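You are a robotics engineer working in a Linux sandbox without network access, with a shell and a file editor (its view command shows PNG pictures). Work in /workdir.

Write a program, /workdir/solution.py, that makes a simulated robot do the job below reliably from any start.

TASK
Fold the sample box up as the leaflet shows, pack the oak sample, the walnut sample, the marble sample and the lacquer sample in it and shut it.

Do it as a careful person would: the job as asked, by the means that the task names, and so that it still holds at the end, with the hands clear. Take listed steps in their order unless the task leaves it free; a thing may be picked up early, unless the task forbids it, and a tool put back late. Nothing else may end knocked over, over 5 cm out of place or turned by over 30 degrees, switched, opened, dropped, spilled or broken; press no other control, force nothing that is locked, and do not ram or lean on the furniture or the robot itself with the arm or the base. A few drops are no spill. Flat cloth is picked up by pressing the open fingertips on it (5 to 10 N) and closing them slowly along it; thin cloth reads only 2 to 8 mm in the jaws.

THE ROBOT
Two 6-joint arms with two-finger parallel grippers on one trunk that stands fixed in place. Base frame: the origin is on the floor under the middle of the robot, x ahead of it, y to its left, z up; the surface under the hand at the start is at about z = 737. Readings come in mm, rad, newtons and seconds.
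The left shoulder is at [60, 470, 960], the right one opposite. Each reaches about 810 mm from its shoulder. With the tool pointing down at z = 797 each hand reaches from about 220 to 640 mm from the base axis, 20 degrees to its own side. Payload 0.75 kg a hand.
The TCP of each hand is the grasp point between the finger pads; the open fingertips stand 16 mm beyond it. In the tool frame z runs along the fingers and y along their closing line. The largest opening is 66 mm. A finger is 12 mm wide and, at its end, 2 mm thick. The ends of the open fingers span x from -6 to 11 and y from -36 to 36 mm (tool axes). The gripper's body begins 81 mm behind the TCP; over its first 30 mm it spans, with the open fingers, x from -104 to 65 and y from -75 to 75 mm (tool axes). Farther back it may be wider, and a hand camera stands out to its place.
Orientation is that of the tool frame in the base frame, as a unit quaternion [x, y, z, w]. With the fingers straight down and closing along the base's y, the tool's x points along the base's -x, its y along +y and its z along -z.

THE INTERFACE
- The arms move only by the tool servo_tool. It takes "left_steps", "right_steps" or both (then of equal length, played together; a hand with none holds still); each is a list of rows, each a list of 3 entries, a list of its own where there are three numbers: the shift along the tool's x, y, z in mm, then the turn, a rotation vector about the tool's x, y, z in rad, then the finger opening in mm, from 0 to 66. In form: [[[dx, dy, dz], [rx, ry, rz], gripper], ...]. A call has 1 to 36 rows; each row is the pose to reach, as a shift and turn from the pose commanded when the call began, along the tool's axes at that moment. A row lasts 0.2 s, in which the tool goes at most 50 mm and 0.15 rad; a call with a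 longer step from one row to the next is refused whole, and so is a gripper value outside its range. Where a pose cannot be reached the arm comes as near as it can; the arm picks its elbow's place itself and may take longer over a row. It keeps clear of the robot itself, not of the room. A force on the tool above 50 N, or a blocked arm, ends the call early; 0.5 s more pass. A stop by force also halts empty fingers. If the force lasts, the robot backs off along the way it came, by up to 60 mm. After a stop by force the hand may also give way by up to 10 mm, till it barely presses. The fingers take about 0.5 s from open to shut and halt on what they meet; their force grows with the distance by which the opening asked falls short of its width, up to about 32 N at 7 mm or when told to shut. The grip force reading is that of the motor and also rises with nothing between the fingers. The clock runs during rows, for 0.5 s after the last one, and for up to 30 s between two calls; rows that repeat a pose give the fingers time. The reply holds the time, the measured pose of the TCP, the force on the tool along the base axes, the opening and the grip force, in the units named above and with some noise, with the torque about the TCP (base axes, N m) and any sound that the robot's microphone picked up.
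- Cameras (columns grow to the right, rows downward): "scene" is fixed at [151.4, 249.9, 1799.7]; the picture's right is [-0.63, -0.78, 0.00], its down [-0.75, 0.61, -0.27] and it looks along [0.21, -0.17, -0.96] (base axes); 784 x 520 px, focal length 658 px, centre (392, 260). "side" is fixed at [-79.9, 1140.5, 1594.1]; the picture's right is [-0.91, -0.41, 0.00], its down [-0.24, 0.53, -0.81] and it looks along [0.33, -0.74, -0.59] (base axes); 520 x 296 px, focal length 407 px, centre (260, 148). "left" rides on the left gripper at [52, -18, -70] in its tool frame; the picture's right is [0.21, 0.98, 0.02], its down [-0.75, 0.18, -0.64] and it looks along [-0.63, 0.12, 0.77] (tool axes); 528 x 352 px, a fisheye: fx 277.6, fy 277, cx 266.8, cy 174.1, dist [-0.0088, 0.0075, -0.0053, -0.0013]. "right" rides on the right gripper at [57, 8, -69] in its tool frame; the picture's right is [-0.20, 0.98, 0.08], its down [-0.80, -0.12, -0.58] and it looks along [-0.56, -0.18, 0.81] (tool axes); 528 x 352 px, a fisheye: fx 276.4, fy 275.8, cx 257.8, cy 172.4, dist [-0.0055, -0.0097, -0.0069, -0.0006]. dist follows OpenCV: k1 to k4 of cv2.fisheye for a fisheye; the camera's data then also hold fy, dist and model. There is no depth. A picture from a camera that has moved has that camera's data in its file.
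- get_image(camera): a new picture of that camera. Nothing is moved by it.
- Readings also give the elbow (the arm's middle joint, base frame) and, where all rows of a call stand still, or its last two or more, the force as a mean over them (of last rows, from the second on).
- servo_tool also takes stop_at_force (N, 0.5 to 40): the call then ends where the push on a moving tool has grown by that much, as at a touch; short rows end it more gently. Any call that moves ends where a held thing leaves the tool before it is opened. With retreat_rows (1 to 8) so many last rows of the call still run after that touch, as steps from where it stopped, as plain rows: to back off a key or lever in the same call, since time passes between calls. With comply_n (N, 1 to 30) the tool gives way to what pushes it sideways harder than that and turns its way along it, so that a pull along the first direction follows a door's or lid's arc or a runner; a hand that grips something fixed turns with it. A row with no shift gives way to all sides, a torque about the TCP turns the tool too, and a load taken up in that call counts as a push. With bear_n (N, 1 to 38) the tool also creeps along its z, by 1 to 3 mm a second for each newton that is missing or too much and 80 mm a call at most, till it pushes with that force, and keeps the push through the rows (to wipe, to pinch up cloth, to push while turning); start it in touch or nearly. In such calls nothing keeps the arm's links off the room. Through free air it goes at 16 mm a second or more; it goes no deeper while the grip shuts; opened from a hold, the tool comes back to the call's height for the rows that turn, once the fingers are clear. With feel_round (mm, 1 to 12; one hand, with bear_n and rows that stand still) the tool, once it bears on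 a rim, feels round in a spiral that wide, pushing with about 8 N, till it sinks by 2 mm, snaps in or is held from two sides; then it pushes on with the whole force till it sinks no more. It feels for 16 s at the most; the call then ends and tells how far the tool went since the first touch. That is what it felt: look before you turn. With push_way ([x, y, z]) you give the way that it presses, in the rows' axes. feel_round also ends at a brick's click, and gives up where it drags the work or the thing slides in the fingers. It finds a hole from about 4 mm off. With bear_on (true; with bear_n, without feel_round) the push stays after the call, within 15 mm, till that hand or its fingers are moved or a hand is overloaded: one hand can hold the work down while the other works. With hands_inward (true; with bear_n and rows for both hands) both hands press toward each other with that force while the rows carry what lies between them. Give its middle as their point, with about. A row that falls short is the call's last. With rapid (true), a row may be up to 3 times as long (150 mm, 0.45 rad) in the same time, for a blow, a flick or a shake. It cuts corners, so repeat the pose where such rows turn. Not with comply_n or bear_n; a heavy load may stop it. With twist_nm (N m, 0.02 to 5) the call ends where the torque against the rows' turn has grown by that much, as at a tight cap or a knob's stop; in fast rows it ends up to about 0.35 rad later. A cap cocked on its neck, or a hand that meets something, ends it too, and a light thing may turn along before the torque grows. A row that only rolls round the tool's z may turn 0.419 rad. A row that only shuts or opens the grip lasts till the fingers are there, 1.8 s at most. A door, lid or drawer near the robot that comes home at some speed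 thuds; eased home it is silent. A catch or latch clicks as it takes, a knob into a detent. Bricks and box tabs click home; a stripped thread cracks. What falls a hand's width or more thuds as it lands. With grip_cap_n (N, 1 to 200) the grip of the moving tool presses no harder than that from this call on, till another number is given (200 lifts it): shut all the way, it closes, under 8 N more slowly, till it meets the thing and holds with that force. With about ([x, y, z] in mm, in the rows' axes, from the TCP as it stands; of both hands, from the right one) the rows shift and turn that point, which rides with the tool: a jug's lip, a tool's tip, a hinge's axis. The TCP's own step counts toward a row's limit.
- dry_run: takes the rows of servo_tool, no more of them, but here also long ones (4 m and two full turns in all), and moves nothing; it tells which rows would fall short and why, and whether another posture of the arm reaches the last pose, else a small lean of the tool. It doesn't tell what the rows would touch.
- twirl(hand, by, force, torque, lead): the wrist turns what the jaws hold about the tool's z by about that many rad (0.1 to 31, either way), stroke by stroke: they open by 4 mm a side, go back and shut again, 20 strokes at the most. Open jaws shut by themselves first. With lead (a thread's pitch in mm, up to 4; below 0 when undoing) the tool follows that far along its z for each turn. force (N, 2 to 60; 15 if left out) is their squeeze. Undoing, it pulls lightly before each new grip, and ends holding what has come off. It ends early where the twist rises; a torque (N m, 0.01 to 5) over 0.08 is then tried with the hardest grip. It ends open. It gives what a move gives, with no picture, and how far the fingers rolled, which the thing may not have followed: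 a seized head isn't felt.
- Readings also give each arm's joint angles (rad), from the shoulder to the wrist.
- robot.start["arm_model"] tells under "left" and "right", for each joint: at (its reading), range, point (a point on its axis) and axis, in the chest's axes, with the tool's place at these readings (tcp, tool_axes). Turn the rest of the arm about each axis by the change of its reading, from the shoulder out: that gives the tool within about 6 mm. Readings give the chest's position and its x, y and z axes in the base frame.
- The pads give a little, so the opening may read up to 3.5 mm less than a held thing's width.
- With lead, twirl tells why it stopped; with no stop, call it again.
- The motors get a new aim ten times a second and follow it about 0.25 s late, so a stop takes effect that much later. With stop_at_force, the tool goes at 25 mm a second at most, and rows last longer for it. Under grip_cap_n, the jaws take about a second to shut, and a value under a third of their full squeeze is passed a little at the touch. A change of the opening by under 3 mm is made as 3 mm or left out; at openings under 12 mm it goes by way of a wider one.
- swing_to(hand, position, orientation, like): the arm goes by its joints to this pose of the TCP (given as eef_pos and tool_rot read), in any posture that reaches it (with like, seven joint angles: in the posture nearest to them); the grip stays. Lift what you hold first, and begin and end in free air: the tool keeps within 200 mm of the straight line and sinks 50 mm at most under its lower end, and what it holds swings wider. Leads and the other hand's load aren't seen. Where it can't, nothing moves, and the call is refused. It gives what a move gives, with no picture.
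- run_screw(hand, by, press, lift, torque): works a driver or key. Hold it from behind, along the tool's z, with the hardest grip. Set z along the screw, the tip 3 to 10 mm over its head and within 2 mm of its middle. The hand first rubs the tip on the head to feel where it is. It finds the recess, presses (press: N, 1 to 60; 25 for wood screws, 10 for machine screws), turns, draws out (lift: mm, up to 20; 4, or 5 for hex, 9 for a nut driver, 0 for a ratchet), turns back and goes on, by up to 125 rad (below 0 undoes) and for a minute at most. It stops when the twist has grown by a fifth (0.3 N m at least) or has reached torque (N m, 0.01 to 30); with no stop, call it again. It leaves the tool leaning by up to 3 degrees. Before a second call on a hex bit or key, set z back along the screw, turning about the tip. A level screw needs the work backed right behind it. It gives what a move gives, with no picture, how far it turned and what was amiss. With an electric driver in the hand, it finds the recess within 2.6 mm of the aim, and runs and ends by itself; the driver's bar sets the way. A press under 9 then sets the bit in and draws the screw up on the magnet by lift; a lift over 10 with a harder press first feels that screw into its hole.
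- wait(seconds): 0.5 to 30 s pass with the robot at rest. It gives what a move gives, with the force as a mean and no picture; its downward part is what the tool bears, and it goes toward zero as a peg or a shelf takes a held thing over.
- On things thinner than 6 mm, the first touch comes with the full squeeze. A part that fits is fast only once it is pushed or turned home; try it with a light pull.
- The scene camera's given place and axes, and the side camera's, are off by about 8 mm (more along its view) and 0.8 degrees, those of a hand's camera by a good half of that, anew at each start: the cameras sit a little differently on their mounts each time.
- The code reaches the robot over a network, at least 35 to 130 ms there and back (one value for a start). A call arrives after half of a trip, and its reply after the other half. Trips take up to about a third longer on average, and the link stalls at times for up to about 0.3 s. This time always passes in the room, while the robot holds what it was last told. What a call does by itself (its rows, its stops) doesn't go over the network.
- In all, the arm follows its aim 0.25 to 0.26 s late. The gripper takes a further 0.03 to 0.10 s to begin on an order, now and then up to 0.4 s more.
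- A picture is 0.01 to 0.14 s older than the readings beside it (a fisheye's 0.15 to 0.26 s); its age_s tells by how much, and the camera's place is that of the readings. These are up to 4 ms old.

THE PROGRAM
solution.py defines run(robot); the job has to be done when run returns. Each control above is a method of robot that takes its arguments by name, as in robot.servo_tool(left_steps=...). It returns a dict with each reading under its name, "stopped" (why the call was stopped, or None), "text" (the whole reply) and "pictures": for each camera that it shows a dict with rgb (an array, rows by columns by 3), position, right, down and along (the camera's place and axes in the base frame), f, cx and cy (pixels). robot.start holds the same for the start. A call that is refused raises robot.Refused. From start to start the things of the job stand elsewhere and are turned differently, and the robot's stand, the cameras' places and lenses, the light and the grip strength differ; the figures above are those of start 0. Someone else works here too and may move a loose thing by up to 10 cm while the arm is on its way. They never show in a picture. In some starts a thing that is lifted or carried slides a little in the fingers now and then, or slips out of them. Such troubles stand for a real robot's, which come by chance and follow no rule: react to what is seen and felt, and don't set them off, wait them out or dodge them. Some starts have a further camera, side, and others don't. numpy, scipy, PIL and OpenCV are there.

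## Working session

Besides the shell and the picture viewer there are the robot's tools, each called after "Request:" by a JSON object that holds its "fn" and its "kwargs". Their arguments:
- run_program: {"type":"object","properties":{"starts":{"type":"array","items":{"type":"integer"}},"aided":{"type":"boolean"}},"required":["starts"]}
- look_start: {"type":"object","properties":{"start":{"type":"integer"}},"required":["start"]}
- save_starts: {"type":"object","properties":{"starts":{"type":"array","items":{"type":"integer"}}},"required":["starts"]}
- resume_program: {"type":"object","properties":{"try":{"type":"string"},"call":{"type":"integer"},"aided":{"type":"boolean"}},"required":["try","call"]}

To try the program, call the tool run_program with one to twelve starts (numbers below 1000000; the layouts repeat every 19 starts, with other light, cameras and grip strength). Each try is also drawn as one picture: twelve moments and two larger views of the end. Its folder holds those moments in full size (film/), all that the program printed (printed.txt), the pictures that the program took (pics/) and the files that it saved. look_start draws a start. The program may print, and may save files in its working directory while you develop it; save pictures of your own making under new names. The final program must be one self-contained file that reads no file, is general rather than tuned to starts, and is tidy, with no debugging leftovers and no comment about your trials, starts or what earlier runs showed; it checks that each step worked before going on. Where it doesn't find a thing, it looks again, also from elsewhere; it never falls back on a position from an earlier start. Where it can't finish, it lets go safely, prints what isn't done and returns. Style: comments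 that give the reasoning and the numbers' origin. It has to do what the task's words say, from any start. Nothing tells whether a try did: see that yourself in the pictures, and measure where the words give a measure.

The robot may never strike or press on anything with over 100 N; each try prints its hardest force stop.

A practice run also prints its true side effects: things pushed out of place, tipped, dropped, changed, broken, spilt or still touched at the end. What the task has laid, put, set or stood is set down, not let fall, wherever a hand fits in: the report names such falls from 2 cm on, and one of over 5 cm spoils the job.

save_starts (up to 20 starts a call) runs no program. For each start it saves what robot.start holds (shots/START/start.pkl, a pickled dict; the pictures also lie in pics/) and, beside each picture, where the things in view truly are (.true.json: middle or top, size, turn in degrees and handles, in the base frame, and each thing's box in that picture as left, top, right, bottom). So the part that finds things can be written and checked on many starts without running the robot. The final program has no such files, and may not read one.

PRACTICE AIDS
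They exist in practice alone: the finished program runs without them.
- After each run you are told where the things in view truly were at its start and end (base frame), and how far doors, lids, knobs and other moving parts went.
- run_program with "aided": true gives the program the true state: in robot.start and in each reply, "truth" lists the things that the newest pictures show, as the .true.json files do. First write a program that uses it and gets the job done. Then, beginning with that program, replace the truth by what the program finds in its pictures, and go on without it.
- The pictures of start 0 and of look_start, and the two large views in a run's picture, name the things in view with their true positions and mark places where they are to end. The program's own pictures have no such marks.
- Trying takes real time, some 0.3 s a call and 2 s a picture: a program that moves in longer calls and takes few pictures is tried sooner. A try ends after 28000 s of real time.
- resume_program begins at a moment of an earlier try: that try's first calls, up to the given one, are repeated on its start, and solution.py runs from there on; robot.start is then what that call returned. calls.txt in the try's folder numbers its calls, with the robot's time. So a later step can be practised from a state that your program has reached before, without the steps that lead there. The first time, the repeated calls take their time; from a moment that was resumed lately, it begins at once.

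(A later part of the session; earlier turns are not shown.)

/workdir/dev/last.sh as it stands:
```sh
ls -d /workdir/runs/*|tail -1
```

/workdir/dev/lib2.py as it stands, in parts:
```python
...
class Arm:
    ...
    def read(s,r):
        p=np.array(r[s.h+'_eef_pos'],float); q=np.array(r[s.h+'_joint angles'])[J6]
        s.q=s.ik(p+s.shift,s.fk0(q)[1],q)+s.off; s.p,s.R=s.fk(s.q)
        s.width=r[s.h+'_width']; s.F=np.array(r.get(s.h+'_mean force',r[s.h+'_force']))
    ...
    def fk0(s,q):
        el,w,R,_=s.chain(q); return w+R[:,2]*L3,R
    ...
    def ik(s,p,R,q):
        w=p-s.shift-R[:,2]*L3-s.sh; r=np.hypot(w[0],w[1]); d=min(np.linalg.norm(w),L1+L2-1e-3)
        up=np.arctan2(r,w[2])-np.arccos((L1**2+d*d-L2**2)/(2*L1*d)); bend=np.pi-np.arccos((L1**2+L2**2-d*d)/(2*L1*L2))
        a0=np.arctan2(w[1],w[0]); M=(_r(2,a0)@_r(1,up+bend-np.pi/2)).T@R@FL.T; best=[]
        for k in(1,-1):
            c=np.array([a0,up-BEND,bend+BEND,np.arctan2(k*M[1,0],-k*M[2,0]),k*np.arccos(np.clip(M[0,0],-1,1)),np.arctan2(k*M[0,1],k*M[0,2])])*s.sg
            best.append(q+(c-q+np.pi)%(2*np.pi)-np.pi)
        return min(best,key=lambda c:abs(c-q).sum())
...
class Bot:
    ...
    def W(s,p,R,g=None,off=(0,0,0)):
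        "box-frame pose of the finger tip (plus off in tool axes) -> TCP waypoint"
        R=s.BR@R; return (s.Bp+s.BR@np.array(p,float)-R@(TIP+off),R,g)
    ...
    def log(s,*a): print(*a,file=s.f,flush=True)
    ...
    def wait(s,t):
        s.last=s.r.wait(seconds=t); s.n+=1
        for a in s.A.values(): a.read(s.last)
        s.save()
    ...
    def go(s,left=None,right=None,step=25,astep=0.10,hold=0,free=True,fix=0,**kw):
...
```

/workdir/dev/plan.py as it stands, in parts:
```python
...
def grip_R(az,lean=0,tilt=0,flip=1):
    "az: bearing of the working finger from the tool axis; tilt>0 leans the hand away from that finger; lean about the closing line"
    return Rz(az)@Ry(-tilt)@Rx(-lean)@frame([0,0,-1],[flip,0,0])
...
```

```bash
cd /workdir; ls dev runs; cat dev/lib2.py
```

```text
dev:
build.py
cam.py
e1.py
e10.py
e11.py
e12.py
e13.py
e14.py
e15.py
e16.py
e17.py
e18.py
e19.py
e2.py
e20.py
e21.py
e3.py
e4.py
e5.py
e6.py
e7.py
e8.py
e9.py
kin0.py
last.sh
lib0.py
lib1.py
lib2.py
off.py
plan.py
plot.py
prim.py
sheet.py
vis0.py

runs:
002_start0
003_start0
003_start13
004_start0
005_start13
006_start13
006_start2
006_start4
007_start2
008_start4
009_start2
010_start2
011_start2
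012_start2
013_start2
014_start4
015_start4
016_start4
017_start4
018_start4
019_start4
020_start4
021_start4
022_start4
023_start4
024_start4
025_start4
026_start4
027_start4
028_start4
029_start4
import time, pickle
import numpy as np, cv2
from scipy.spatial.transform import Rotation as Rot
np.set_printoptions(suppress=True,linewidth=200,precision=3)
rad=np.radians
def unit(v):
    v=np.asarray(v,float); return v/np.linalg.norm(v)
def rotv(v): return Rot.from_rotvec(v).as_matrix()
def rvec(R): return Rot.from_matrix(R).as_rotvec()
def _r(i,a):
    c,s=np.cos(a),np.sin(a); R=np.eye(3); j,k=(i+1)%3,(i+2)%3; R[j,j]=R[k,k]=c; R[k,j]=s; R[j,k]=-s; return R
def Rx(a): return _r(0,rad(a))
def Ry(a): return _r(1,rad(a))
def Rz(a): return _r(2,rad(a))
def cs(a): return np.cos(rad(a)),np.sin(rad(a))
def frame(z,y):
    z=unit(z); y=np.asarray(y,float); y=unit(y-z*(y@z)); return np.column_stack([np.cross(y,z),y,z])
DOWN=frame([0,0,-1],[0,1,0])
J6=[0,1,3,4,5,6]
TIP=np.array([0,0,16.])
L1,L2,L3,BEND=305.85,300.,199.7,0.19595
FL=frame([1,0,0],[0,1,0])
RNG=np.array([[-3.054,3.054],[-1.815,1.2217],[0.035,3.107],[-3.054,3.054],[-1.8326,2.199],[-3.054,3.054]])
KP=np.array([200,300,400,75,100,30.])
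class Arm:
    def __init__(s,start,h):
        s.h=h; sg=-1 if h=='left' else 1; s.sg=np.array([sg,1,1,sg,1,sg]); s.sh=np.array([60,-470*sg,959.8])
        s.off=np.zeros(6); s.shift=np.zeros(3)
        if start is None: return
        s.read(start); s.side=np.zeros(6); s.trim=np.zeros(6)
        s.qd=s.q.copy(); s.qc=s.q+s.lead(s.q,s.side); s.goal=(s.p,s.R); s.grip=min(66,max(0,s.width))
    def calib(s,off,shift):
        s.qd=s.qd-s.off+off; s.q=s.q-s.off+off; s.off=np.array(off); s.shift=np.array(shift); s.goal=s.fk(s.qd); s.p,s.R=s.fk(s.q)
    def read(s,r):
        p=np.array(r[s.h+'_eef_pos'],float); q=np.array(r[s.h+'_joint angles'])[J6]
        s.q=s.ik(p+s.shift,s.fk0(q)[1],q)+s.off; s.p,s.R=s.fk(s.q)
        s.width=r[s.h+'_width']; s.F=np.array(r.get(s.h+'_mean force',r[s.h+'_force']))
    def chain(s,q):
        a=q*s.sg; Z=_r(2,a[0]); F=Z@_r(1,a[1]+a[2]-np.pi/2); G=F@_r(0,a[3]); R=G@_r(1,a[4])@_r(0,a[5])@FL
        el=s.sh+Z@_r(1,a[1]+BEND)[:,2]*L1; w=el+F[:,0]*L2
        return el,w,R,np.array([Z[:,2],Z[:,1],Z[:,1],F[:,0],G[:,1],R[:,2]])*s.sg[:,None]
    def fk0(s,q):
        el,w,R,_=s.chain(q); return w+R[:,2]*L3,R
    def fk(s,q):
        p,R=s.fk0(q); return p+s.shift,R
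    def ik(s,p,R,q):
        w=p-s.shift-R[:,2]*L3-s.sh; r=np.hypot(w[0],w[1]); d=min(np.linalg.norm(w),L1+L2-1e-3)
        up=np.arctan2(r,w[2])-np.arccos((L1**2+d*d-L2**2)/(2*L1*d)); bend=np.pi-np.arccos((L1**2+L2**2-d*d)/(2*L1*L2))
        a0=np.arctan2(w[1],w[0]); M=(_r(2,a0)@_r(1,up+bend-np.pi/2)).T@R@FL.T; best=[]
        for k in(1,-1):
            c=np.array([a0,up-BEND,bend+BEND,np.arctan2(k*M[1,0],-k*M[2,0]),k*np.arccos(np.clip(M[0,0],-1,1)),np.arctan2(k*M[0,1],k*M[0,2])])*s.sg
            best.append(q+(c-q+np.pi)%(2*np.pi)-np.pi)
        return min(best,key=lambda c:abs(c-q).sum())
    def grav(s,q):
        el,w,R,A=s.chain(q); P=np.array([s.sh,s.sh,el,w,w,w]); g=np.zeros(6)
        for m,c,n in [(0.8,0.3*s.sh+0.7*el,1),(0.85,0.3*el+0.7*w,2),(0.9,w+R[:,2]*90,4)]:
            d=c-P; g[:n+1]+=((A[:,1]*d[:,0]-A[:,0]*d[:,1])*9.81*m/1000)[:n+1]
        return g
    force=np.zeros(3)
    def tau(s,q,F):
        el,w,R,A=s.chain(q); return np.cross(A,w+R[:,2]*(L3+16)-np.array([s.sh,s.sh,el,w,w,w]))@F/1000
    def lead(s,q,side):
        g=s.grav(q)
        return g*[0,-.0028,-.0018,-.0135,-.0026,0]+side*(np.array([.0022,.0077,.0072,.0005,.003,.0007])+abs(g)*[0,.0015,0,0,0,0])
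CAL={(411,119):dict(left=([-0.0008,0.0025,-0.0068,-0.0029,0.0247,0.005],[1.18,-1.6,-0.64]),right=([0.0205,0.0019,0.001,-0.0555,-0.0136,0.0261],[0,0.76,-0.3])),
     (481,190):dict(left=([0.0023,0.004,-0.0054,-0.0093,0.0307,-0.0308],[4.4,-1.26,-0.75]),right=([0.0064,0.0103,-0.0122,-0.0187,0.0157,0.0005],[1.5,0.44,0.06]))}
class Stop(Exception): pass
def run(robot):
    try: main(Bot(robot,STATE))
    except Stop: pass
class Bot:
    n=0
    def __init__(s,robot,state=None):
        s.r=robot; s.last=robot.start; s.f=open('log.txt','w'); s.states={}
        s.A={h:Arm(robot.start,h) for h in('left','right')}
        if state:
            for h in s.A: s.A[h].__dict__.update(state[h])
            s.BR,s.Bp,s.n=state['box']
        else:
            s.setbox()
            for h,c in CAL.get(tuple(s.Bp[:2].astype(int)),{}).items(): s.A[h].calib(*c)
    def save(s):
        import copy
        s.states[s.n]=copy.deepcopy(dict(box=(s.BR,s.Bp,s.n),**{h:a.__dict__ for h,a in s.A.items()})); pickle.dump(s.states,open('states.pkl','wb'))
    def T(s): return {t['name'].replace('sample box ',''):t for t in s.last.get('truth',[])}
    def setbox(s):
        T=s.T(); b=T['sample box']; s.BR=Rz(b['yaw']); s.Bp=np.array(b['centre'][:2]+[b['foot_top_z'][0] if not hasattr(s,'Bp') else s.Bp[2]])
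    def W(s,p,R,g=None,off=(0,0,0)):
        "box-frame pose of the finger tip (plus off in tool axes) -> TCP waypoint"
        R=s.BR@R; return (s.Bp+s.BR@np.array(p,float)-R@(TIP+off),R,g)
    def tip(s,h,off=(0,0,0)):
        a=s.A[h]; return s.BR.T@(a.p+a.R@(TIP+off)-s.Bp)
    def log(s,*a): print(*a,file=s.f,flush=True)
    def ang(s):
        ab=lambda n:''.join(w[0] for w in n.split()).upper()
        return {ab(n):t['now'] for n,t in s.T().items() if 'now' in t}
    def state(s,tag,h=None,off=(0,0,0)):
        b=s.T().get('sample box'); f=lambda v,n=0:','.join(f'{x:.{n}f}' for x in v)
        ang=' '.join(f"{n}={v:.0f}" for n,v in sorted(s.ang().items()) if abs(v)>0.5)
        hs=' '.join(f"{k[0]}[{f(s.tip(k,off),1)}] F[{f(s.BR.T@s.A[k].F)}] w{s.A[k].width:.0f}" for k in ([h] if h else s.A))
        s.log(tag,f'#{s.n}',hs,'box',f(s.BR.T@(np.array(b['centre'])-s.Bp)),f"y{b['yaw']:.0f} t{b['tilt']}",ang)
    def pic(s,*cams):
        for c in cams: r=s.r.get_image(camera=c); s.n+=1
        s.save(); return r['pictures'][c]
    def wait(s,t):
        s.last=s.r.wait(seconds=t); s.n+=1
        for a in s.A.values(): a.read(s.last)
        s.save()
    def interp(s,a,wps,step,astep):
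        p,R=a.goal; g=a.grip; out=[]
        for w in wps:
            p1=p if w[0] is None else np.array(w[0],float); R1=R if w[1] is None else w[1]; g1=g if len(w)<3 or w[2] is None else w[2]
            rv=rvec(R.T@R1); n=max(1,int(np.ceil(max(np.linalg.norm(p1-p)/step,np.linalg.norm(rv)/astep))))
            for i in range(1,n+1): out.append((p+(p1-p)*i/n,R@rotv(rv*i/n),g1))
            p,R,g=p1,R1,g1
        return out
    def margin(s,h,wps,q=None):
        "worst joint-limit margin, least |q5| along the waypoints (from the first one on)"
        a=s.A[h]; best=None
        for seed in([q] if q is not None else [np.array([.8,.8,1,0,1,0]),np.array([.8,.8,1,0,-1,0])]):
            q_=a.ik(wps[0][0],wps[0][1],seed); m=9; s5=9; g=a.goal; a.goal=wps[0][:2]
            rows=s.interp(a,wps,10,.05); a.goal=g; q0=q_
            for p,R,_ in rows:
                q_=a.ik(p,R,q_); m=min(m,(q_-RNG[:,0]).min(),(RNG[:,1]-q_).min(),9 if np.linalg.norm(a.fk(q_)[0]-p)<.5 else -1); s5=min(s5,abs(q_[4]))
            if best is None or m>best[0]: best=(round(m,2),round(s5,2),q0)
        return best
    def go(s,left=None,right=None,step=25,astep=0.10,hold=0,free=True,fix=0,**kw):
        P={h:s.interp(s.A[h],w,step,astep) for h,w in(('left',left),('right',right)) if w}
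        n=max(len(v) for v in P.values())+hold; C={}
        for h,v in P.items():
            v+=[v[-1]]*(n-len(v)); a=s.A[h]; fr=free and not a.force.any(); ref=a.q.copy() if fr else a.qd.copy(); C[h]=[(a.qc,a.grip)]
            for p,R,g in v:
                a.qd=a.ik(p,R,a.qd); d=a.qd-ref; m=abs(d)>0.0015
                a.side[m]=np.sign(d[m]); ref[m]=a.qd[m]; qq=a.qd-a.off
                if (qq<RNG[:,0]+.03).any() or (qq>RNG[:,1]-.03).any() or np.linalg.norm(a.fk(a.qd)[0]-p)>1: s.log('UNREACHABLE',h,p,qq); raise Stop
                C[h].append((qq+a.lead(a.qd,a.side)+a.trim+a.tau(a.qd,a.force)/KP,g))
            a.goal=(p,R); a.grip=g
        rows={h:[] for h in P}
        for i in range(n):
            k=1
            for h,c in C.items():
                (p0,R0),(p1,R1)=s.A[h].fk0(c[i][0]),s.A[h].fk0(c[i+1][0])
                k=max(k,np.linalg.norm(p1-p0)/(42 if free else 12),np.linalg.norm(rvec(R0.T@R1))/.13,abs(c[i+1][0]-c[i][0]).max()/.16)
            k=int(np.ceil(k))
            for h,c in C.items(): rows[h]+=[(c[i][0]+(c[i+1][0]-c[i][0])*j/k,c[i+1][1]) for j in range(1,k+1)]
        for i in range(0,len(rows[h]),36):
            args={}
            for h in P:
                a=s.A[h]; p0,R0=a.fk0(a.qc); args[h+'_steps']=[]
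                for a.qc,g in rows[h][i:i+36]:
                    p,R=a.fk0(a.qc); args[h+'_steps'].append([(R0.T@(p-p0)).tolist(),rvec(R0.T@R).tolist(),float(g)])
            s.last=s.r.servo_tool(**args,**kw); s.n+=1
            for a in s.A.values(): a.read(s.last)
            for l in s.last['text'].split('\n'):
                if not l.startswith(('t:','left_','right_','chest','left joints','right joints')): s.log('!!',s.n,l)
            if s.last['stopped'] or 'out of reach' in s.last['text']: raise Stop
        for h in P:
            a=s.A[h]
            if free and not a.force.any(): a.trim+=np.clip(a.qd-a.q,-.01,.01)*0.7
        s.save()
        for k in range(fix):
            bad={h:[(None,None)] for h in P if np.linalg.norm(s.A[h].p-s.A[h].goal[0])>1.2}
            if not bad: break
            s.go(**bad)
        return True
STATE=None
```

```bash
cd /workdir; cat dev/plan.py; cat dev/e21.py; cat dev/build.py; cat dev/off.py
```

```text
import itertools
def grip_R(az,lean=0,tilt=0,flip=1):
    "az: bearing of the working finger from the tool axis; tilt>0 leans the hand away from that finger; lean about the closing line"
    return Rz(az)@Ry(-tilt)@Rx(-lean)@frame([0,0,-1],[flip,0,0])
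def finger(b,p,az,lean=0,tilt=0,flip=1,w=66,g=None,which=1):
    "waypoint that puts the lowest corner of the working (which=1) or other (-1) fingertip at p"
    R=grip_R(az,lean,tilt,flip)
    return b.W(p,R,w if g is None else g,np.array([-6*np.sign(np.round(R[2,0],2)),which*flip*w/2,0]))
def balls(a,q,w):
    el,wr,R,_=a.chain(q)
    S=[(0,s*(w/2+y),h,r) for s in(1,-1) for y,h,r in((2,5,6),(5,20,12),(10,45,19),(12,75,26))]
    S+=[(0,y,107,27) for y in(-54,-20,20,54)]+[(0,0,145,40),(0,0,185,40),(0,0,216,40),(58,0,97,25),(-55,0,135,33),(-80,0,135,33)]
    S=np.array(S,float); P=wr+np.c_[S[:,:2],L3+16-S[:,2]]@R.T
    return np.r_[P,wr+np.outer(np.linspace(.17,1,6),el-wr)]+a.shift,np.r_[S[:,3],[40]*6]
def sweep(b,h,wps):
    "joint margin score (mm-like), balls along the path"
    a=b.A[h]; q=a.qd; m=99; B=[]
    for i,(p,R,g) in enumerate(wps):
        if i==0:
            q=a.ik(p,R,np.array([.8,.8,1,0,.3,0]))
            if abs(q[3])>1.9: q=a.ik(p,R,q*[1,1,1,0,-1,1]-np.sign(q[5])*np.array([0,0,0,0,0,np.pi]))
            q0=q
        q1=a.ik(p,R,q); jump=abs(q1-q)[3]; q=q1
        if np.linalg.norm(a.fk(q)[0]-p)>.5: return -99,None,q0
        m=min(m,200*(min((q-RNG[:,0]).min(),(RNG[:,1]-q).min())-.05),200*(abs(q[4])-.15),40*(1.2-jump))
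        P,r=balls(a,q,g); B.append((P,r))
        m=min(m,(np.hypot(np.maximum(P[:,0]-192,0),np.maximum(abs(P[:,2]-803)-30,0))-r).min()+10)
    return m,(np.concatenate([x[0] for x in B]),np.concatenate([x[1] for x in B])),q0
def gap(A,B):
    return (np.linalg.norm(A[0][:,None]-B[0][None],axis=2)-A[1][:,None]-B[1][None]).min()
def best(b,h,make,options,other=None,cap=25,cost=lambda *o:0):
    out=[]
    for o in options:
        m,B,q=sweep(b,h,make(*o))
        if B is not None and other is not None and m>-20: m=min(m,gap(B,other))
        out.append((min(m,cap)-cost(*o)-0.5*abs(q-b.A[h].qd)[3:].sum(),m,o,q))
    sc,m,o,q=max(out,key=lambda x:x[0]); b.log('plan',h,o,'margin',round(m,1),q)
    return o,q
def now(b,h): a=b.A[h]; return balls(a,a.q,a.width)
OTHER=dict(left='right',right='left')
def within(a,p,R):
    "p, drawn toward the shoulder if the wrist would be out of reach"
    w=p-R[:,2]*L3-a.sh; r=np.hypot(*w[:2]); top=np.sqrt(592**2-w[2]**2)-max(w[2],0)*.2
    return p-np.r_[w[:2],0]*max(0,1-top/r)
def travel(b,h,wp,q,z=110,fix=0):
    "up, across by the joints, down"
    a=b.A[h]; zt=b.Bp[2]+z
    up=lambda p,R:within(a,np.array([p[0],p[1],max(p[2],zt)]),R)
    qa=a.ik(up(*a.goal),a.goal[1],a.qd); qb=a.ik(up(*wp[:2]),wp[1],q); n=int(abs(qb-qa).max()/.1)+1
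    mid=[]
    for i in range(1,n+1):
        p,R=a.fk(qa+(qb-qa)*i/n); mid.append((up(p,R),R,wp[2]))
    b.go(**{h:[(up(*a.goal),None)]+mid+[wp]},astep=.13,step=30,fix=fix)
def hold(b,h,p,az=0,F=14,leans=(0,15,25,35,42,-15,-25,-35,-42),want=0,w=66,flips=(1,-1)):
    a=b.A[h]
    mk=lambda lean,flip,z=2:[finger(b,[p[0],p[1],z],az,lean,0,flip,w,which=0)]
    o,q=best(b,h,mk,list(itertools.product(leans,flips)),now(b,OTHER[h]),cost=lambda l,f:abs(l-want)*.3)
    travel(b,h,mk(*o,10)[0],q,fix=1)
    a.force=np.array([0,0,-F]); b.go(**{h:mk(*o)},free=False); b.state('hold',h)
def release(b,h,z=30):
    a=b.A[h]; a.force=np.zeros(3); b.go(**{h:[(a.goal[0]+[0,0,z],None)]},free=False,step=10)
def lift(b,h,c,az,L,leans=(0,)):
    a=b.A[h]; u=Rz(az)[:,0]; v=Rz(az)[:,1]; c=np.array([c[0],c[1],0.]); b.setbox()
    def mk(lean,flip): return [finger(b,c-u*14+[0,0,3],az,lean,t,flip,w,which=-1) for t,w in((0,66),(-3,66),(0,50),(15,50),(30,50),(42,50))]
    o,q=best(b,h,mk,list(itertools.product(leans,(1,-1))),now(b,OTHER[h]),cost=lambda l,f:abs(l)*.2)
    P=lambda r,z,t,w,g=None,k=-1:finger(b,c+u*r+[0,0,z],az,o[0],t,o[1],w,g,k)
    go=lambda *w,**k:b.go(**{h:list(w)},**k)
    off=lambda k=-1:np.array([0,k*o[1]*a.width/2,0]); st=lambda t,k=-1:b.state(t,h,off(k))
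    d=8; w0=L+d+7
    travel(b,h,P(-d,8,-2.9,w0),q)
    for k in range(3):
        b.setbox(); go(P(-d,8,-2.9,w0),fix=2)
        a.force=np.array([0,0,-16]); go(P(-d,2,-2.9,w0),free=False,hold=1)
        go(P(-d,2,-2.9,L+d,0),free=False,hold=6,grip_cap_n=10); st(f'shut d{d:.0f}'); w=a.width
        go(*[P(-d,2,t,w-t/8,0) for t in (10,20,30,42)],free=False,astep=.1); st('tilt'); w=a.width
        a.force=np.zeros(3); r=(b.tip(h,off())-c)@u
        go(P(r,4,42,w,66),P(r-3,8,30,66,66),P(r-5,8,10,66,66),free=False,hold=1); st('open')
        if w>L-12: break
    b.setbox(); go(P(-8,40,10,66))
def arc(b,h,c,az,L,over,along=(0,),rest=19,Fend=6,pause=0):
    a=b.A[h]; u=Rz(az)[:,0]; v=Rz(az)[:,1]; c=np.array([c[0],c[1],0.]); b.setbox()
    go=lambda *w,**k:b.go(**{h:list(w)},**k)
    E=lambda t,R,n=1.5:(R*cs(t)[0]+n*cs(t)[1],1.5+R*cs(t)[1]-n*cs(t)[0])
    c0=11; ts=(100,115,130,140,150,over)
    path=[(L+4,6,-8)]+[(E(t,L)[0]-2.5-c0*.14,E(t,L)[1]-c0,-8) for t in(19,35,50,65,80)]+[E(t,L-c0)+(0,) for t in ts]
    mk=lambda s,lean,flip:[finger(b,c+u*r+v*s+[0,0,z],az,lean,t,flip,60) for r,z,t in path]
    o,q=best(b,h,mk,list(itertools.product(along,(0,10,20,30,-10,-20,-30),(1,-1))),now(b,OTHER[h]),cost=lambda s,l,f:abs(l)*.1+along.index(s))
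    st=lambda t:b.state(t,h,np.array([0,o[2]*30,0]))
    w=mk(*o); travel(b,h,w[0],q,fix=2,z=70); st('ready')
    a.force=b.BR@(-2*u); go(*w[1:6],free=False,step=5); st('80')
    for x,t in zip(w[6:],ts):
        F=np.interp(t,[130,150,160],[5,Fend*.7,Fend]); a.force=b.BR@(-F*cs(t)[1]*u*.8+[0,0,F*cs(t)[0]]); go(x,free=False,step=5); st(f'to {t}')
        if pause and t==130:
            for T in pause:
                F=a.force; b.wait(T); a.force=np.zeros(3); go(w[7],w[6],w[5],w[4],w[3],free=False); st(f'creep {T}'); a.force=F; go(*w[4:9],free=False,step=6); st('again')
    a.force=np.zeros(3)
    go(*w[-2:5:-1],(w[6][0]+b.BR@(u*18)+[0,0,2],None),(w[6][0]+b.BR@(u*18)+[0,0,30],None),step=8,free=False); st('back')
def post_R(ldir,lean,roll): return Rz(ldir)@Ry(lean)@Rz(-ldir)@Rz(roll)@DOWN
def ear(b,h,sx,sy,sig,over=155,r=35):
    a=b.A[h]; b.setbox(); S=Ry(sx*(90-sig)); H=np.array([91.5*sx,83*sy,1.5])
    d=b.BR.T@(a.sh-b.Bp)-H; home=np.degrees(np.arctan2(d[1],d[0]))
    def P(phi,z,o,n=11):
        co,si=cs(phi); R=post_R(*o)
        return b.W(H+S@[sx*(-r*si+n*co),sy*(r*co+n*si),z],R,0,np.array([0,0,-14]))
    mk=lambda *o:[P(p,46,o) for p in(-60,-15,30,70,110,over)]
    o,q=best(b,h,mk,list(itertools.product((home,90*np.sign(home)),(0,10,20,30),(0,45,90,-45,-90))),now(b,OTHER[h]),cost=lambda d,l,r:l*.3)
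    travel(b,h,P(-70,46,o),q,z=90,fix=1)
    b.go(**{h:[P(p,46,o) for p in np.linspace(-50,over,13)]},free=False,step=7); b.state('ear',h)
    b.go(**{h:[P(p,46,o) for p in(130,100,70,50)]+[P(50,85,o)]},step=12); b.state('free',h)
def strip(f,t,s,n=1.5):
    "point s along the inner wall, n off it, for front wall angle f and top angle t: (outward, up)"
    e=lambda a:np.array(cs(a)); return np.array([0,1.5])+48.1*e(f)+6.9*e(f+np.interp(t,[0,28,108,180],[0,14,95,90]))+s*e(f+t)+n*e(f+t-90)
def front_up(b,h):
    a=b.A[h]; b.setbox()
    path=[(107,4)]+[strip(f,t,46.5)-[2+9*.2,9] for f,t in((0,12),(7,20),(15,28),(30,42),(45,50))]+[strip(f,t,36) for f,t in((60,50),(75,45),(85,40),(90,45))]
    mk=lambda lean,tilt,flip:[finger(b,[0,-86.5-r,z],-90,lean,tilt,flip) for r,z in path]
    o,q=best(b,h,mk,list(itertools.product((0,10,-10),(-12,-20),(1,-1))),now(b,OTHER[h]),cost=lambda l,t,f:abs(l)*.2-t*.1)
    w=mk(*o); travel(b,h,w[0],q,fix=2); off=np.array([0,o[2]*33,0])
    for i in range(1,len(w),3): b.go(**{h:w[i:i+3]},free=False,step=6); b.state('to %.0f,%.0f'%(-86.5-path[i+2][0],path[i+2][1]),h,off)
    b.go(**{h:w[:4:-1]+[finger(b,[0,-160,80],-90,*o),finger(b,[0,-160,115],-90,*o)]},step=12); b.state('back',h,off)
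def roll(b,h,tilt=-15):
    a=b.A[h]; b.setbox()
    path=[(75,70,50)]+[tuple(strip(f,t,32,n))+(50,) for f,t,n in((45,20,7),(58,35,7),(72,50,4),(85,70,3),(90,90,1.5))]
    for t in(105,120,135,150,165): r,z=strip(90,t,30); path.append((r,z,(2-r)/cs(tilt)[0]))
    P=lambda r,z,w,o,g=None,t=tilt:finger(b,[0,-86.5-r,z],-90,o[0],t,o[1],w,g,-1)
    mk=lambda *o:[P(*p,o) for p in path]
    o,q=best(b,h,mk,list(itertools.product((0,10,-10),(1,-1))),now(b,OTHER[h]),cost=lambda l,f:abs(l)*.2)
    w=mk(*o); travel(b,h,w[0],q,fix=1,z=125); off=lambda:np.array([0,-o[1]*a.width/2,0])
    for i,(x,p) in enumerate(zip(w[1:],path[1:])):
        if i>=5: x=P(*p,o,None,tilt*(9-i)/5)
        b.go(**{h:[x]},free=False,step=5,grip_cap_n=200); b.state('to %.0f,%.0f,%.0f'%(-86.5-p[0],p[1],p[2]),h,off())
        if i in(4,6): b.pic('left')
    b.go(**{h:[P(-8.4,22,10,o,0,0)]},free=False,step=5,hold=3); b.state('pinch',h,off())
    b.go(**{h:[P(-8.4,22,10,o,40,0)]},free=False,step=5,hold=3); b.state('open',h,off())
    b.go(**{h:[P(-8.4,90,10,o,40,0)]}); b.state('up',h,off()); b.pic('left')
def front_lift(b,h,tilt=-20):
    a=b.A[h]; b.setbox()
    path=[(108,8),(107,-1),(96,-1)]+[strip(f,t,46.5,0)-[5,1] for f,t in((5,5),(12,15),(20,25),(25,30))]
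    mk=lambda lean,flip:[finger(b,[0,-86.5-r,z],-90,lean,tilt,flip,40) for r,z in path]
    o,q=best(b,h,mk,list(itertools.product((0,10,-10),(1,-1))),now(b,OTHER[h]),cost=lambda l,f:abs(l)*.5)
    w=mk(*o); travel(b,h,w[0],q,fix=2); st=lambda t:b.state(t,h,np.array([0,o[1]*20,0]))
    a.force=np.array([0,0,-6.]); b.go(**{h:w[1:2]},free=False); st('down')
    a.force=b.BR@np.array([0,5,-5.]); b.go(**{h:w[2:3]},free=False,step=4); st('edge')
    a.force=b.BR@np.array([0,2,0.]); b.go(**{h:w[3:]},free=False,step=8); st('up')
    a.force=np.zeros(3); b.go(**{h:[finger(b,[0,-200,60],-90,o[0],tilt,o[1],40)]}); st('back')
def drag(b,h,p,d,turn=0,want=0):
    b.setbox(); hold(b,h,p,F=10,want=want); a=b.A[h]
    b.go(**{h:[(a.goal[0]+np.array(d),Rz(turn)@a.goal[1])]},free=False,step=6); release(b,h,70); b.state('dragged',h); b.setbox()
def pick(b,h,name):
    t=b.T()[name+' sample']; c=b.BR.T@(np.array(t['centre'])-b.Bp); az=t['yaw']-np.degrees(np.arctan2(b.BR[1,0],b.BR[0,0]))
    mk=lambda lean,flip,z=4,g=66:[finger(b,[c[0],c[1],z],az,lean,0,flip,g,which=0)]
    o,q=best(b,h,mk,list(itertools.product((0,15,-15,30,-30),(1,-1))),now(b,OTHER[h]),cost=lambda l,f:abs(l)*.3)
    travel(b,h,mk(*o,26)[0],q,fix=1); b.go(**{h:mk(*o)}); b.go(**{h:mk(*o,4,0)},hold=4,grip_cap_n=200); b.state('picked',h); b.go(**{h:mk(*o,40,0)})
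def ear(b,h,sx,sy,sig,over=140,r=35,phi0=0):
    a=b.A[h]; b.setbox(); H=np.array([91.5*sx,83*sy,1.5])
    d=b.BR.T@(a.sh-b.Bp)-H; home=np.degrees(np.arctan2(d[1],d[0]))
    def P(phi,s,o,g=9,ahead=18,z=46):
        co,si=cs(phi); R=Rz(home)@Ry(o[0])@Rz(-home)@Rz(sx*sy*(phi+ahead))@frame([0,0,-1],[o[1],0,0])
        return b.W(H+Ry(sx*(90-s))@[-sx*r*si,sy*r*co,46]+[0,0,z-46],R,g,np.array([0,0,-13]))
    mk=lambda *o:[P(p,sig,o) for p in(-30,10,40,70,100,over)]
    o,q=best(b,h,mk,list(itertools.product((0,8,15,22,30),(1,-1))),now(b,OTHER[h]),cost=lambda l,f:l*.7,cap=15)
    go=lambda *w,**k:b.go(**{h:list(w)},**k)
    travel(b,h,P(phi0,sig,o,36,0),q,z=90,fix=1)
    go(P(phi0,sig,o,9,0),hold=4,grip_cap_n=200); b.state('in',h)
    go(P(-3,69,o,9,0),P(0,69,o),P(12,69,o),free=False,step=5); b.state('start',h)
    go(P(25,74,o),*[P(p,sig,o) for p in np.linspace(40,over,7)],free=False,step=7); b.state('ear',h)
    b.wait(12)
    go(*[P(p,sig,o,9,18*(p>90)) for p in(125,110,95,82)],P(82,sig,o,25,0),P(82,sig,o,25,0),P(82,sig,o,25,0,85),step=8); b.state('free',h)
def main(b):
    ear(b,'left',1,1,87,phi0=-27); ear(b,'left',-1,1,83,phi0=-14)
    release(b,'right',80); b.go(right=[b.W([0,-220,130],b.BR.T@b.A['right'].goal[1],66)])
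    if hasattr(b.r,'Refused'): drag(b,'left',(0,140),(-35,-10,0),0)
    else:
        t=b.T()['sample box']; t['centre']=[392,42,733]; t['yaw']=1; b.setbox()
    hold(b,'left',(0,140),want=10)
    ear(b,'right',1,-1,87,phi0=-29); ear(b,'right',-1,-1,83,phi0=-14)
    release(b,'left',80); b.go(right=[b.W([0,-220,130],b.BR.T@b.A['right'].goal[1],66)]); b.pic('left')
    if min(b.ang().get(n,90) for n in('LFE','RFE'))<60 and hasattr(b.r,'Refused'): return
    hold(b,'left',(0,30),want=25,w=50,flips=(-1,))
    front_lift(b,'right')
    front_up(b,'right')
    roll(b,'right')
import sys,pickle
src=open('dev/lib2.py').read()+open('dev/plan.py').read()+open(sys.argv[1]).read()
if len(sys.argv)>2:
    st=pickle.load(open(f'runs/{sys.argv[2]}/states.pkl','rb'))[int(sys.argv[3])]
    src+=f'\nSTATE=pickle.loads({pickle.dumps(st)!r})\n'
open('solution.py','w').write(src)
import pickle,sys
exec(open('/workdir/dev/lib2.py').read())
class Fake:
    def __init__(s,n):
        import json,glob
        s.start=pickle.load(open(f'/workdir/shots/{n}/start.pkl','rb'))
        T={}
        for f in glob.glob(f'/workdir/shots/{n}/pics/*.true.json'):
            d=json.load(open(f))
            for t in (d if isinstance(d,list) else d['things']): T[t['name']]=t
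        s.start['truth']=list(T.values())
def bot(n):
    import os; os.chdir('/workdir/tmp'); return Bot(Fake(n))
exec(open('/workdir/dev/plan.py').read())
def dry(n,src,state=None):
    "kinematic rehearsal without the simulator"
    r=Fake(n)
    import os; os.chdir('/workdir/tmp'); b=Bot(r,state); b.log=print; b.state=lambda *a,**k:None; b.save=lambda:None
    def rd(a,_): a.q=a.qd.copy(); a.p,a.R=a.fk(a.q); a.width=a.grip
    Arm.read=rd
    f=lambda **k:dict(r.start,text='t:',stopped=None)
    r.servo_tool=r.wait=r.get_image=f; b.pic=lambda *a:None
    g=dict(globals()); exec(open(src).read(),g); g['main'](b); print('calls',b.n)
if __name__=='__main__' and len(sys.argv)>2:
    dry(int(sys.argv[1]),'/workdir/'+sys.argv[2],pickle.load(open(f'/workdir/runs/{sys.argv[3]}/states.pkl','rb'))[int(sys.argv[4])] if len(sys.argv)>3 else None)
```

Request:
{"fn": "resume_program", "kwargs": {"try": "029_start4", "call": 87, "aided": true}}

```text
start 4: the program ran to its end; ended at 282 s after 5 calls; force stops 0; side effects: sample box is still touched; sample box right back ear is still touched; picture: runs/030_start4/film.png
truly, at the start (base frame, mm): sample box middle [411.0, 119.0, 733.0], turned 6.0 degrees; oak sample middle [558.0, -128.0, 740.0], turned 19.0 degrees; sample box inside top [411.0, 120.0, 734.0], turned 6.0 degrees; walnut sample middle [422.0, -217.0, 740.0], turned -43.0 degrees; marble sample middle [517.0, -280.0, 740.0], turned -156.0 degrees; lacquer sample middle [331.0, -157.0, 740.0], turned 121.0 degrees; sample box left front ear middle [309.0, -6.0, 733.0], turned to -0.0 degrees (shut 90.0, open 0.0); sample box left side middle [296.0, 105.0, 733.0], turned to 0.0 degrees (shut 90.0, open 0.0); sample box front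 wall middle [424.0, 8.0, 733.0], turned to -0.0 degrees (shut 90.0, open 0.0); sample box wall top middle [427.0, -19.0, 733.0], turned to -0.0 degrees (shut 90.0, open 0.0); sample box inner wall middle [430.0, -45.0, 733.0], turned to 0.0 degrees (shut 90.0, open 0.0); sample box left back ear middle [284.0, 215.0, 733.0], turned to 0.0 degrees (shut 90.0, open 0.0); sample box back wall middle [399.0, 229.0, 733.0], turned to -0.0 degrees (shut 90.0, open 0.0); sample box right front ear middle [539.0, 20.0, 733.0], turned to -0.0 degrees (shut 90.0, open 0.0); sample box right side middle [526.0, 132.0, 733.0], turned to 0.0 degrees (shut 90.0, open 0.0); sample box left lid wing middle [281.0, 325.0, 733.0], turned to 0.0 degrees (shut 90.0, open 0.0)
truly, at the end (base frame, mm): sample box middle [434.0, 47.0, 733.0], turned 2.0 degrees; oak sample middle [558.0, -128.0, 740.0], turned 19.0 degrees; sample box inside top [434.0, 48.0, 734.0], turned 2.0 degrees; walnut sample middle [422.0, -217.0, 740.0], turned -43.0 degrees; marble sample middle [517.0, -280.0, 740.0], turned -156.0 degrees; lacquer sample middle [327.0, -249.0, 740.0], turned 121.0 degrees; sample box right back ear middle [506.0, 150.0, 759.0], turned to 48.6 degrees (shut 90.0, open 0.0); sample box front wall middle [437.0, -64.0, 733.0], turned to 0.0 degrees (shut 90.0, open 0.0); sample box wall top middle [438.0, -91.0, 733.0], turned to -0.0 degrees (shut 90.0, open 0.0); sample box back wall middle [431.0, 157.0, 733.0], turned to -0.0 degrees (shut 90.0, open 0.0); sample box right side middle [529.0, 49.0, 757.0], turned to 81.7 degrees (shut 90.0, open 0.0); sample box inner wall middle [438.0, -118.0, 733.0], turned to -0.0 degrees (shut 90.0, open 0.0); sample box right front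 ear middle [546.0, -59.0, 754.0], turned to -29.4 degrees (shut 90.0, open 0.0); sample box left side middle [339.0, 44.0, 757.0], turned to 83.0 degrees (shut 90.0, open 0.0); sample box left front ear middle [336.0, -68.0, 756.0], turned to -13.6 degrees (shut 90.0, open 0.0); sample box right lid wing middle [534.0, 269.0, 733.0], turned to 0.0 degrees (shut 90.0, open 0.0)
truly, parts that move: sample box left front ear turns from 90 (shut) to 0 (open) degrees: -0 at the start, -27.9 to -0 on the way, -13.6 at the end; sample box left side turns from 90 (shut) to 0 (open) degrees: 0 at the start, 0 to 147.1 on the way, 83 at the end; sample box front wall turns from 90 (shut) to 0 (open) degrees: -0 at the start, -0 to 0.1 on the way, 0 at the end; sample box wall top turns from 90 (shut) to 0 (open) degrees: -0 at the start, -0 to -0 on the way, -0 at the end; sample box inner wall turns from 90 (shut) to 0 (open) degrees: 0 at the start, 0 to 0 on the way, -0 at the end; sample box left back ear turns from 90 (shut) to 0 (open) degrees: 0 at the start, -27.9 to 0.1 on the way, -13.6 at the end; sample box back wall turns from 90 (shut) to 0 (open) degrees: -0 at the start, -0 to 0.1 on the way, -0 at the end; sample box right front ear turns from 90 (shut) to 0 (open) degrees: -0 at the start, -29.4 to -0 on the way, -29.4 at the end
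```

```bash
cd /workdir; grep -v ^plan $(dev/last.sh)/log.txt | sed -E 's/ F\[[^]]*\]//; s/ t0 / /'
```

```text
in #90 l[110.0,114.6,34.1] w8 box 0,0,2 y2 LFE=-14 LS=83 RBE=-27 RFE=-29 RS=88
start #91 l[99.7,121.5,30.8] w10 box -0,-1,2 y2 LFE=-14 LS=83 RFE=-29 RS=80
!! 92 stopped in row 8 (left hand): the held thing left the tool; the commanded pose is now the measured one
```

```bash
cd /workdir; cat > dev/e22.py <<'E'
def main(b):
    a=b.A['left']; rec=[]
    P=[b.W(p,grip_R(az,l,0,1),66) for p,az,l in(([0,0,120],90,10),([100,200,100],60,0),([-60,250,150],90,-10),([80,20,80],120,20),([0,100,200],90,0),([0,0,120],90,10))]
    def tour(tag):
        for w in P:
            a.trim[:]=0; b.go(left=[w]); b.log(tag,(a.p-a.goal[0]).round(1),(a.q-a.qd)*1000); rec.append((tag,a.qc.copy(),a.q-a.off,a.side.copy()))
    tour('start')
    p,R=a.fk0(a.qc); p=p+[0,30,30]
    r=b.r.swing_to(hand='left',position=p.tolist(),orientation=Rot.from_matrix(R).as_quat().tolist()); b.log(r['text']); b.log(p,Rot.from_matrix(R).as_quat())
    a.read(r); a.qc=a.ik(p+a.shift,R,a.qc); a.qd=a.q.copy(); a.goal=(a.p,a.R)
    tour('swing')
    r=b.r.servo_tool(left_steps=[[[0,5*i,0],[0,0,0],66] for i in range(1,12)],stop_at_force=.5); b.log(r['text'])
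    a.read(r); a.qc=a.q-a.off
    r=b.r.wait(seconds=1); b.log(r['left_eef_pos'],r['right_eef_pos']); a.read(r); a.qd=a.q.copy(); a.goal=(a.p,a.R)
    tour('stop')
    pickle.dump(rec,open('rec.pkl','wb'))
E
python dev/build.py dev/e22.py
```

```text
(no output)
```

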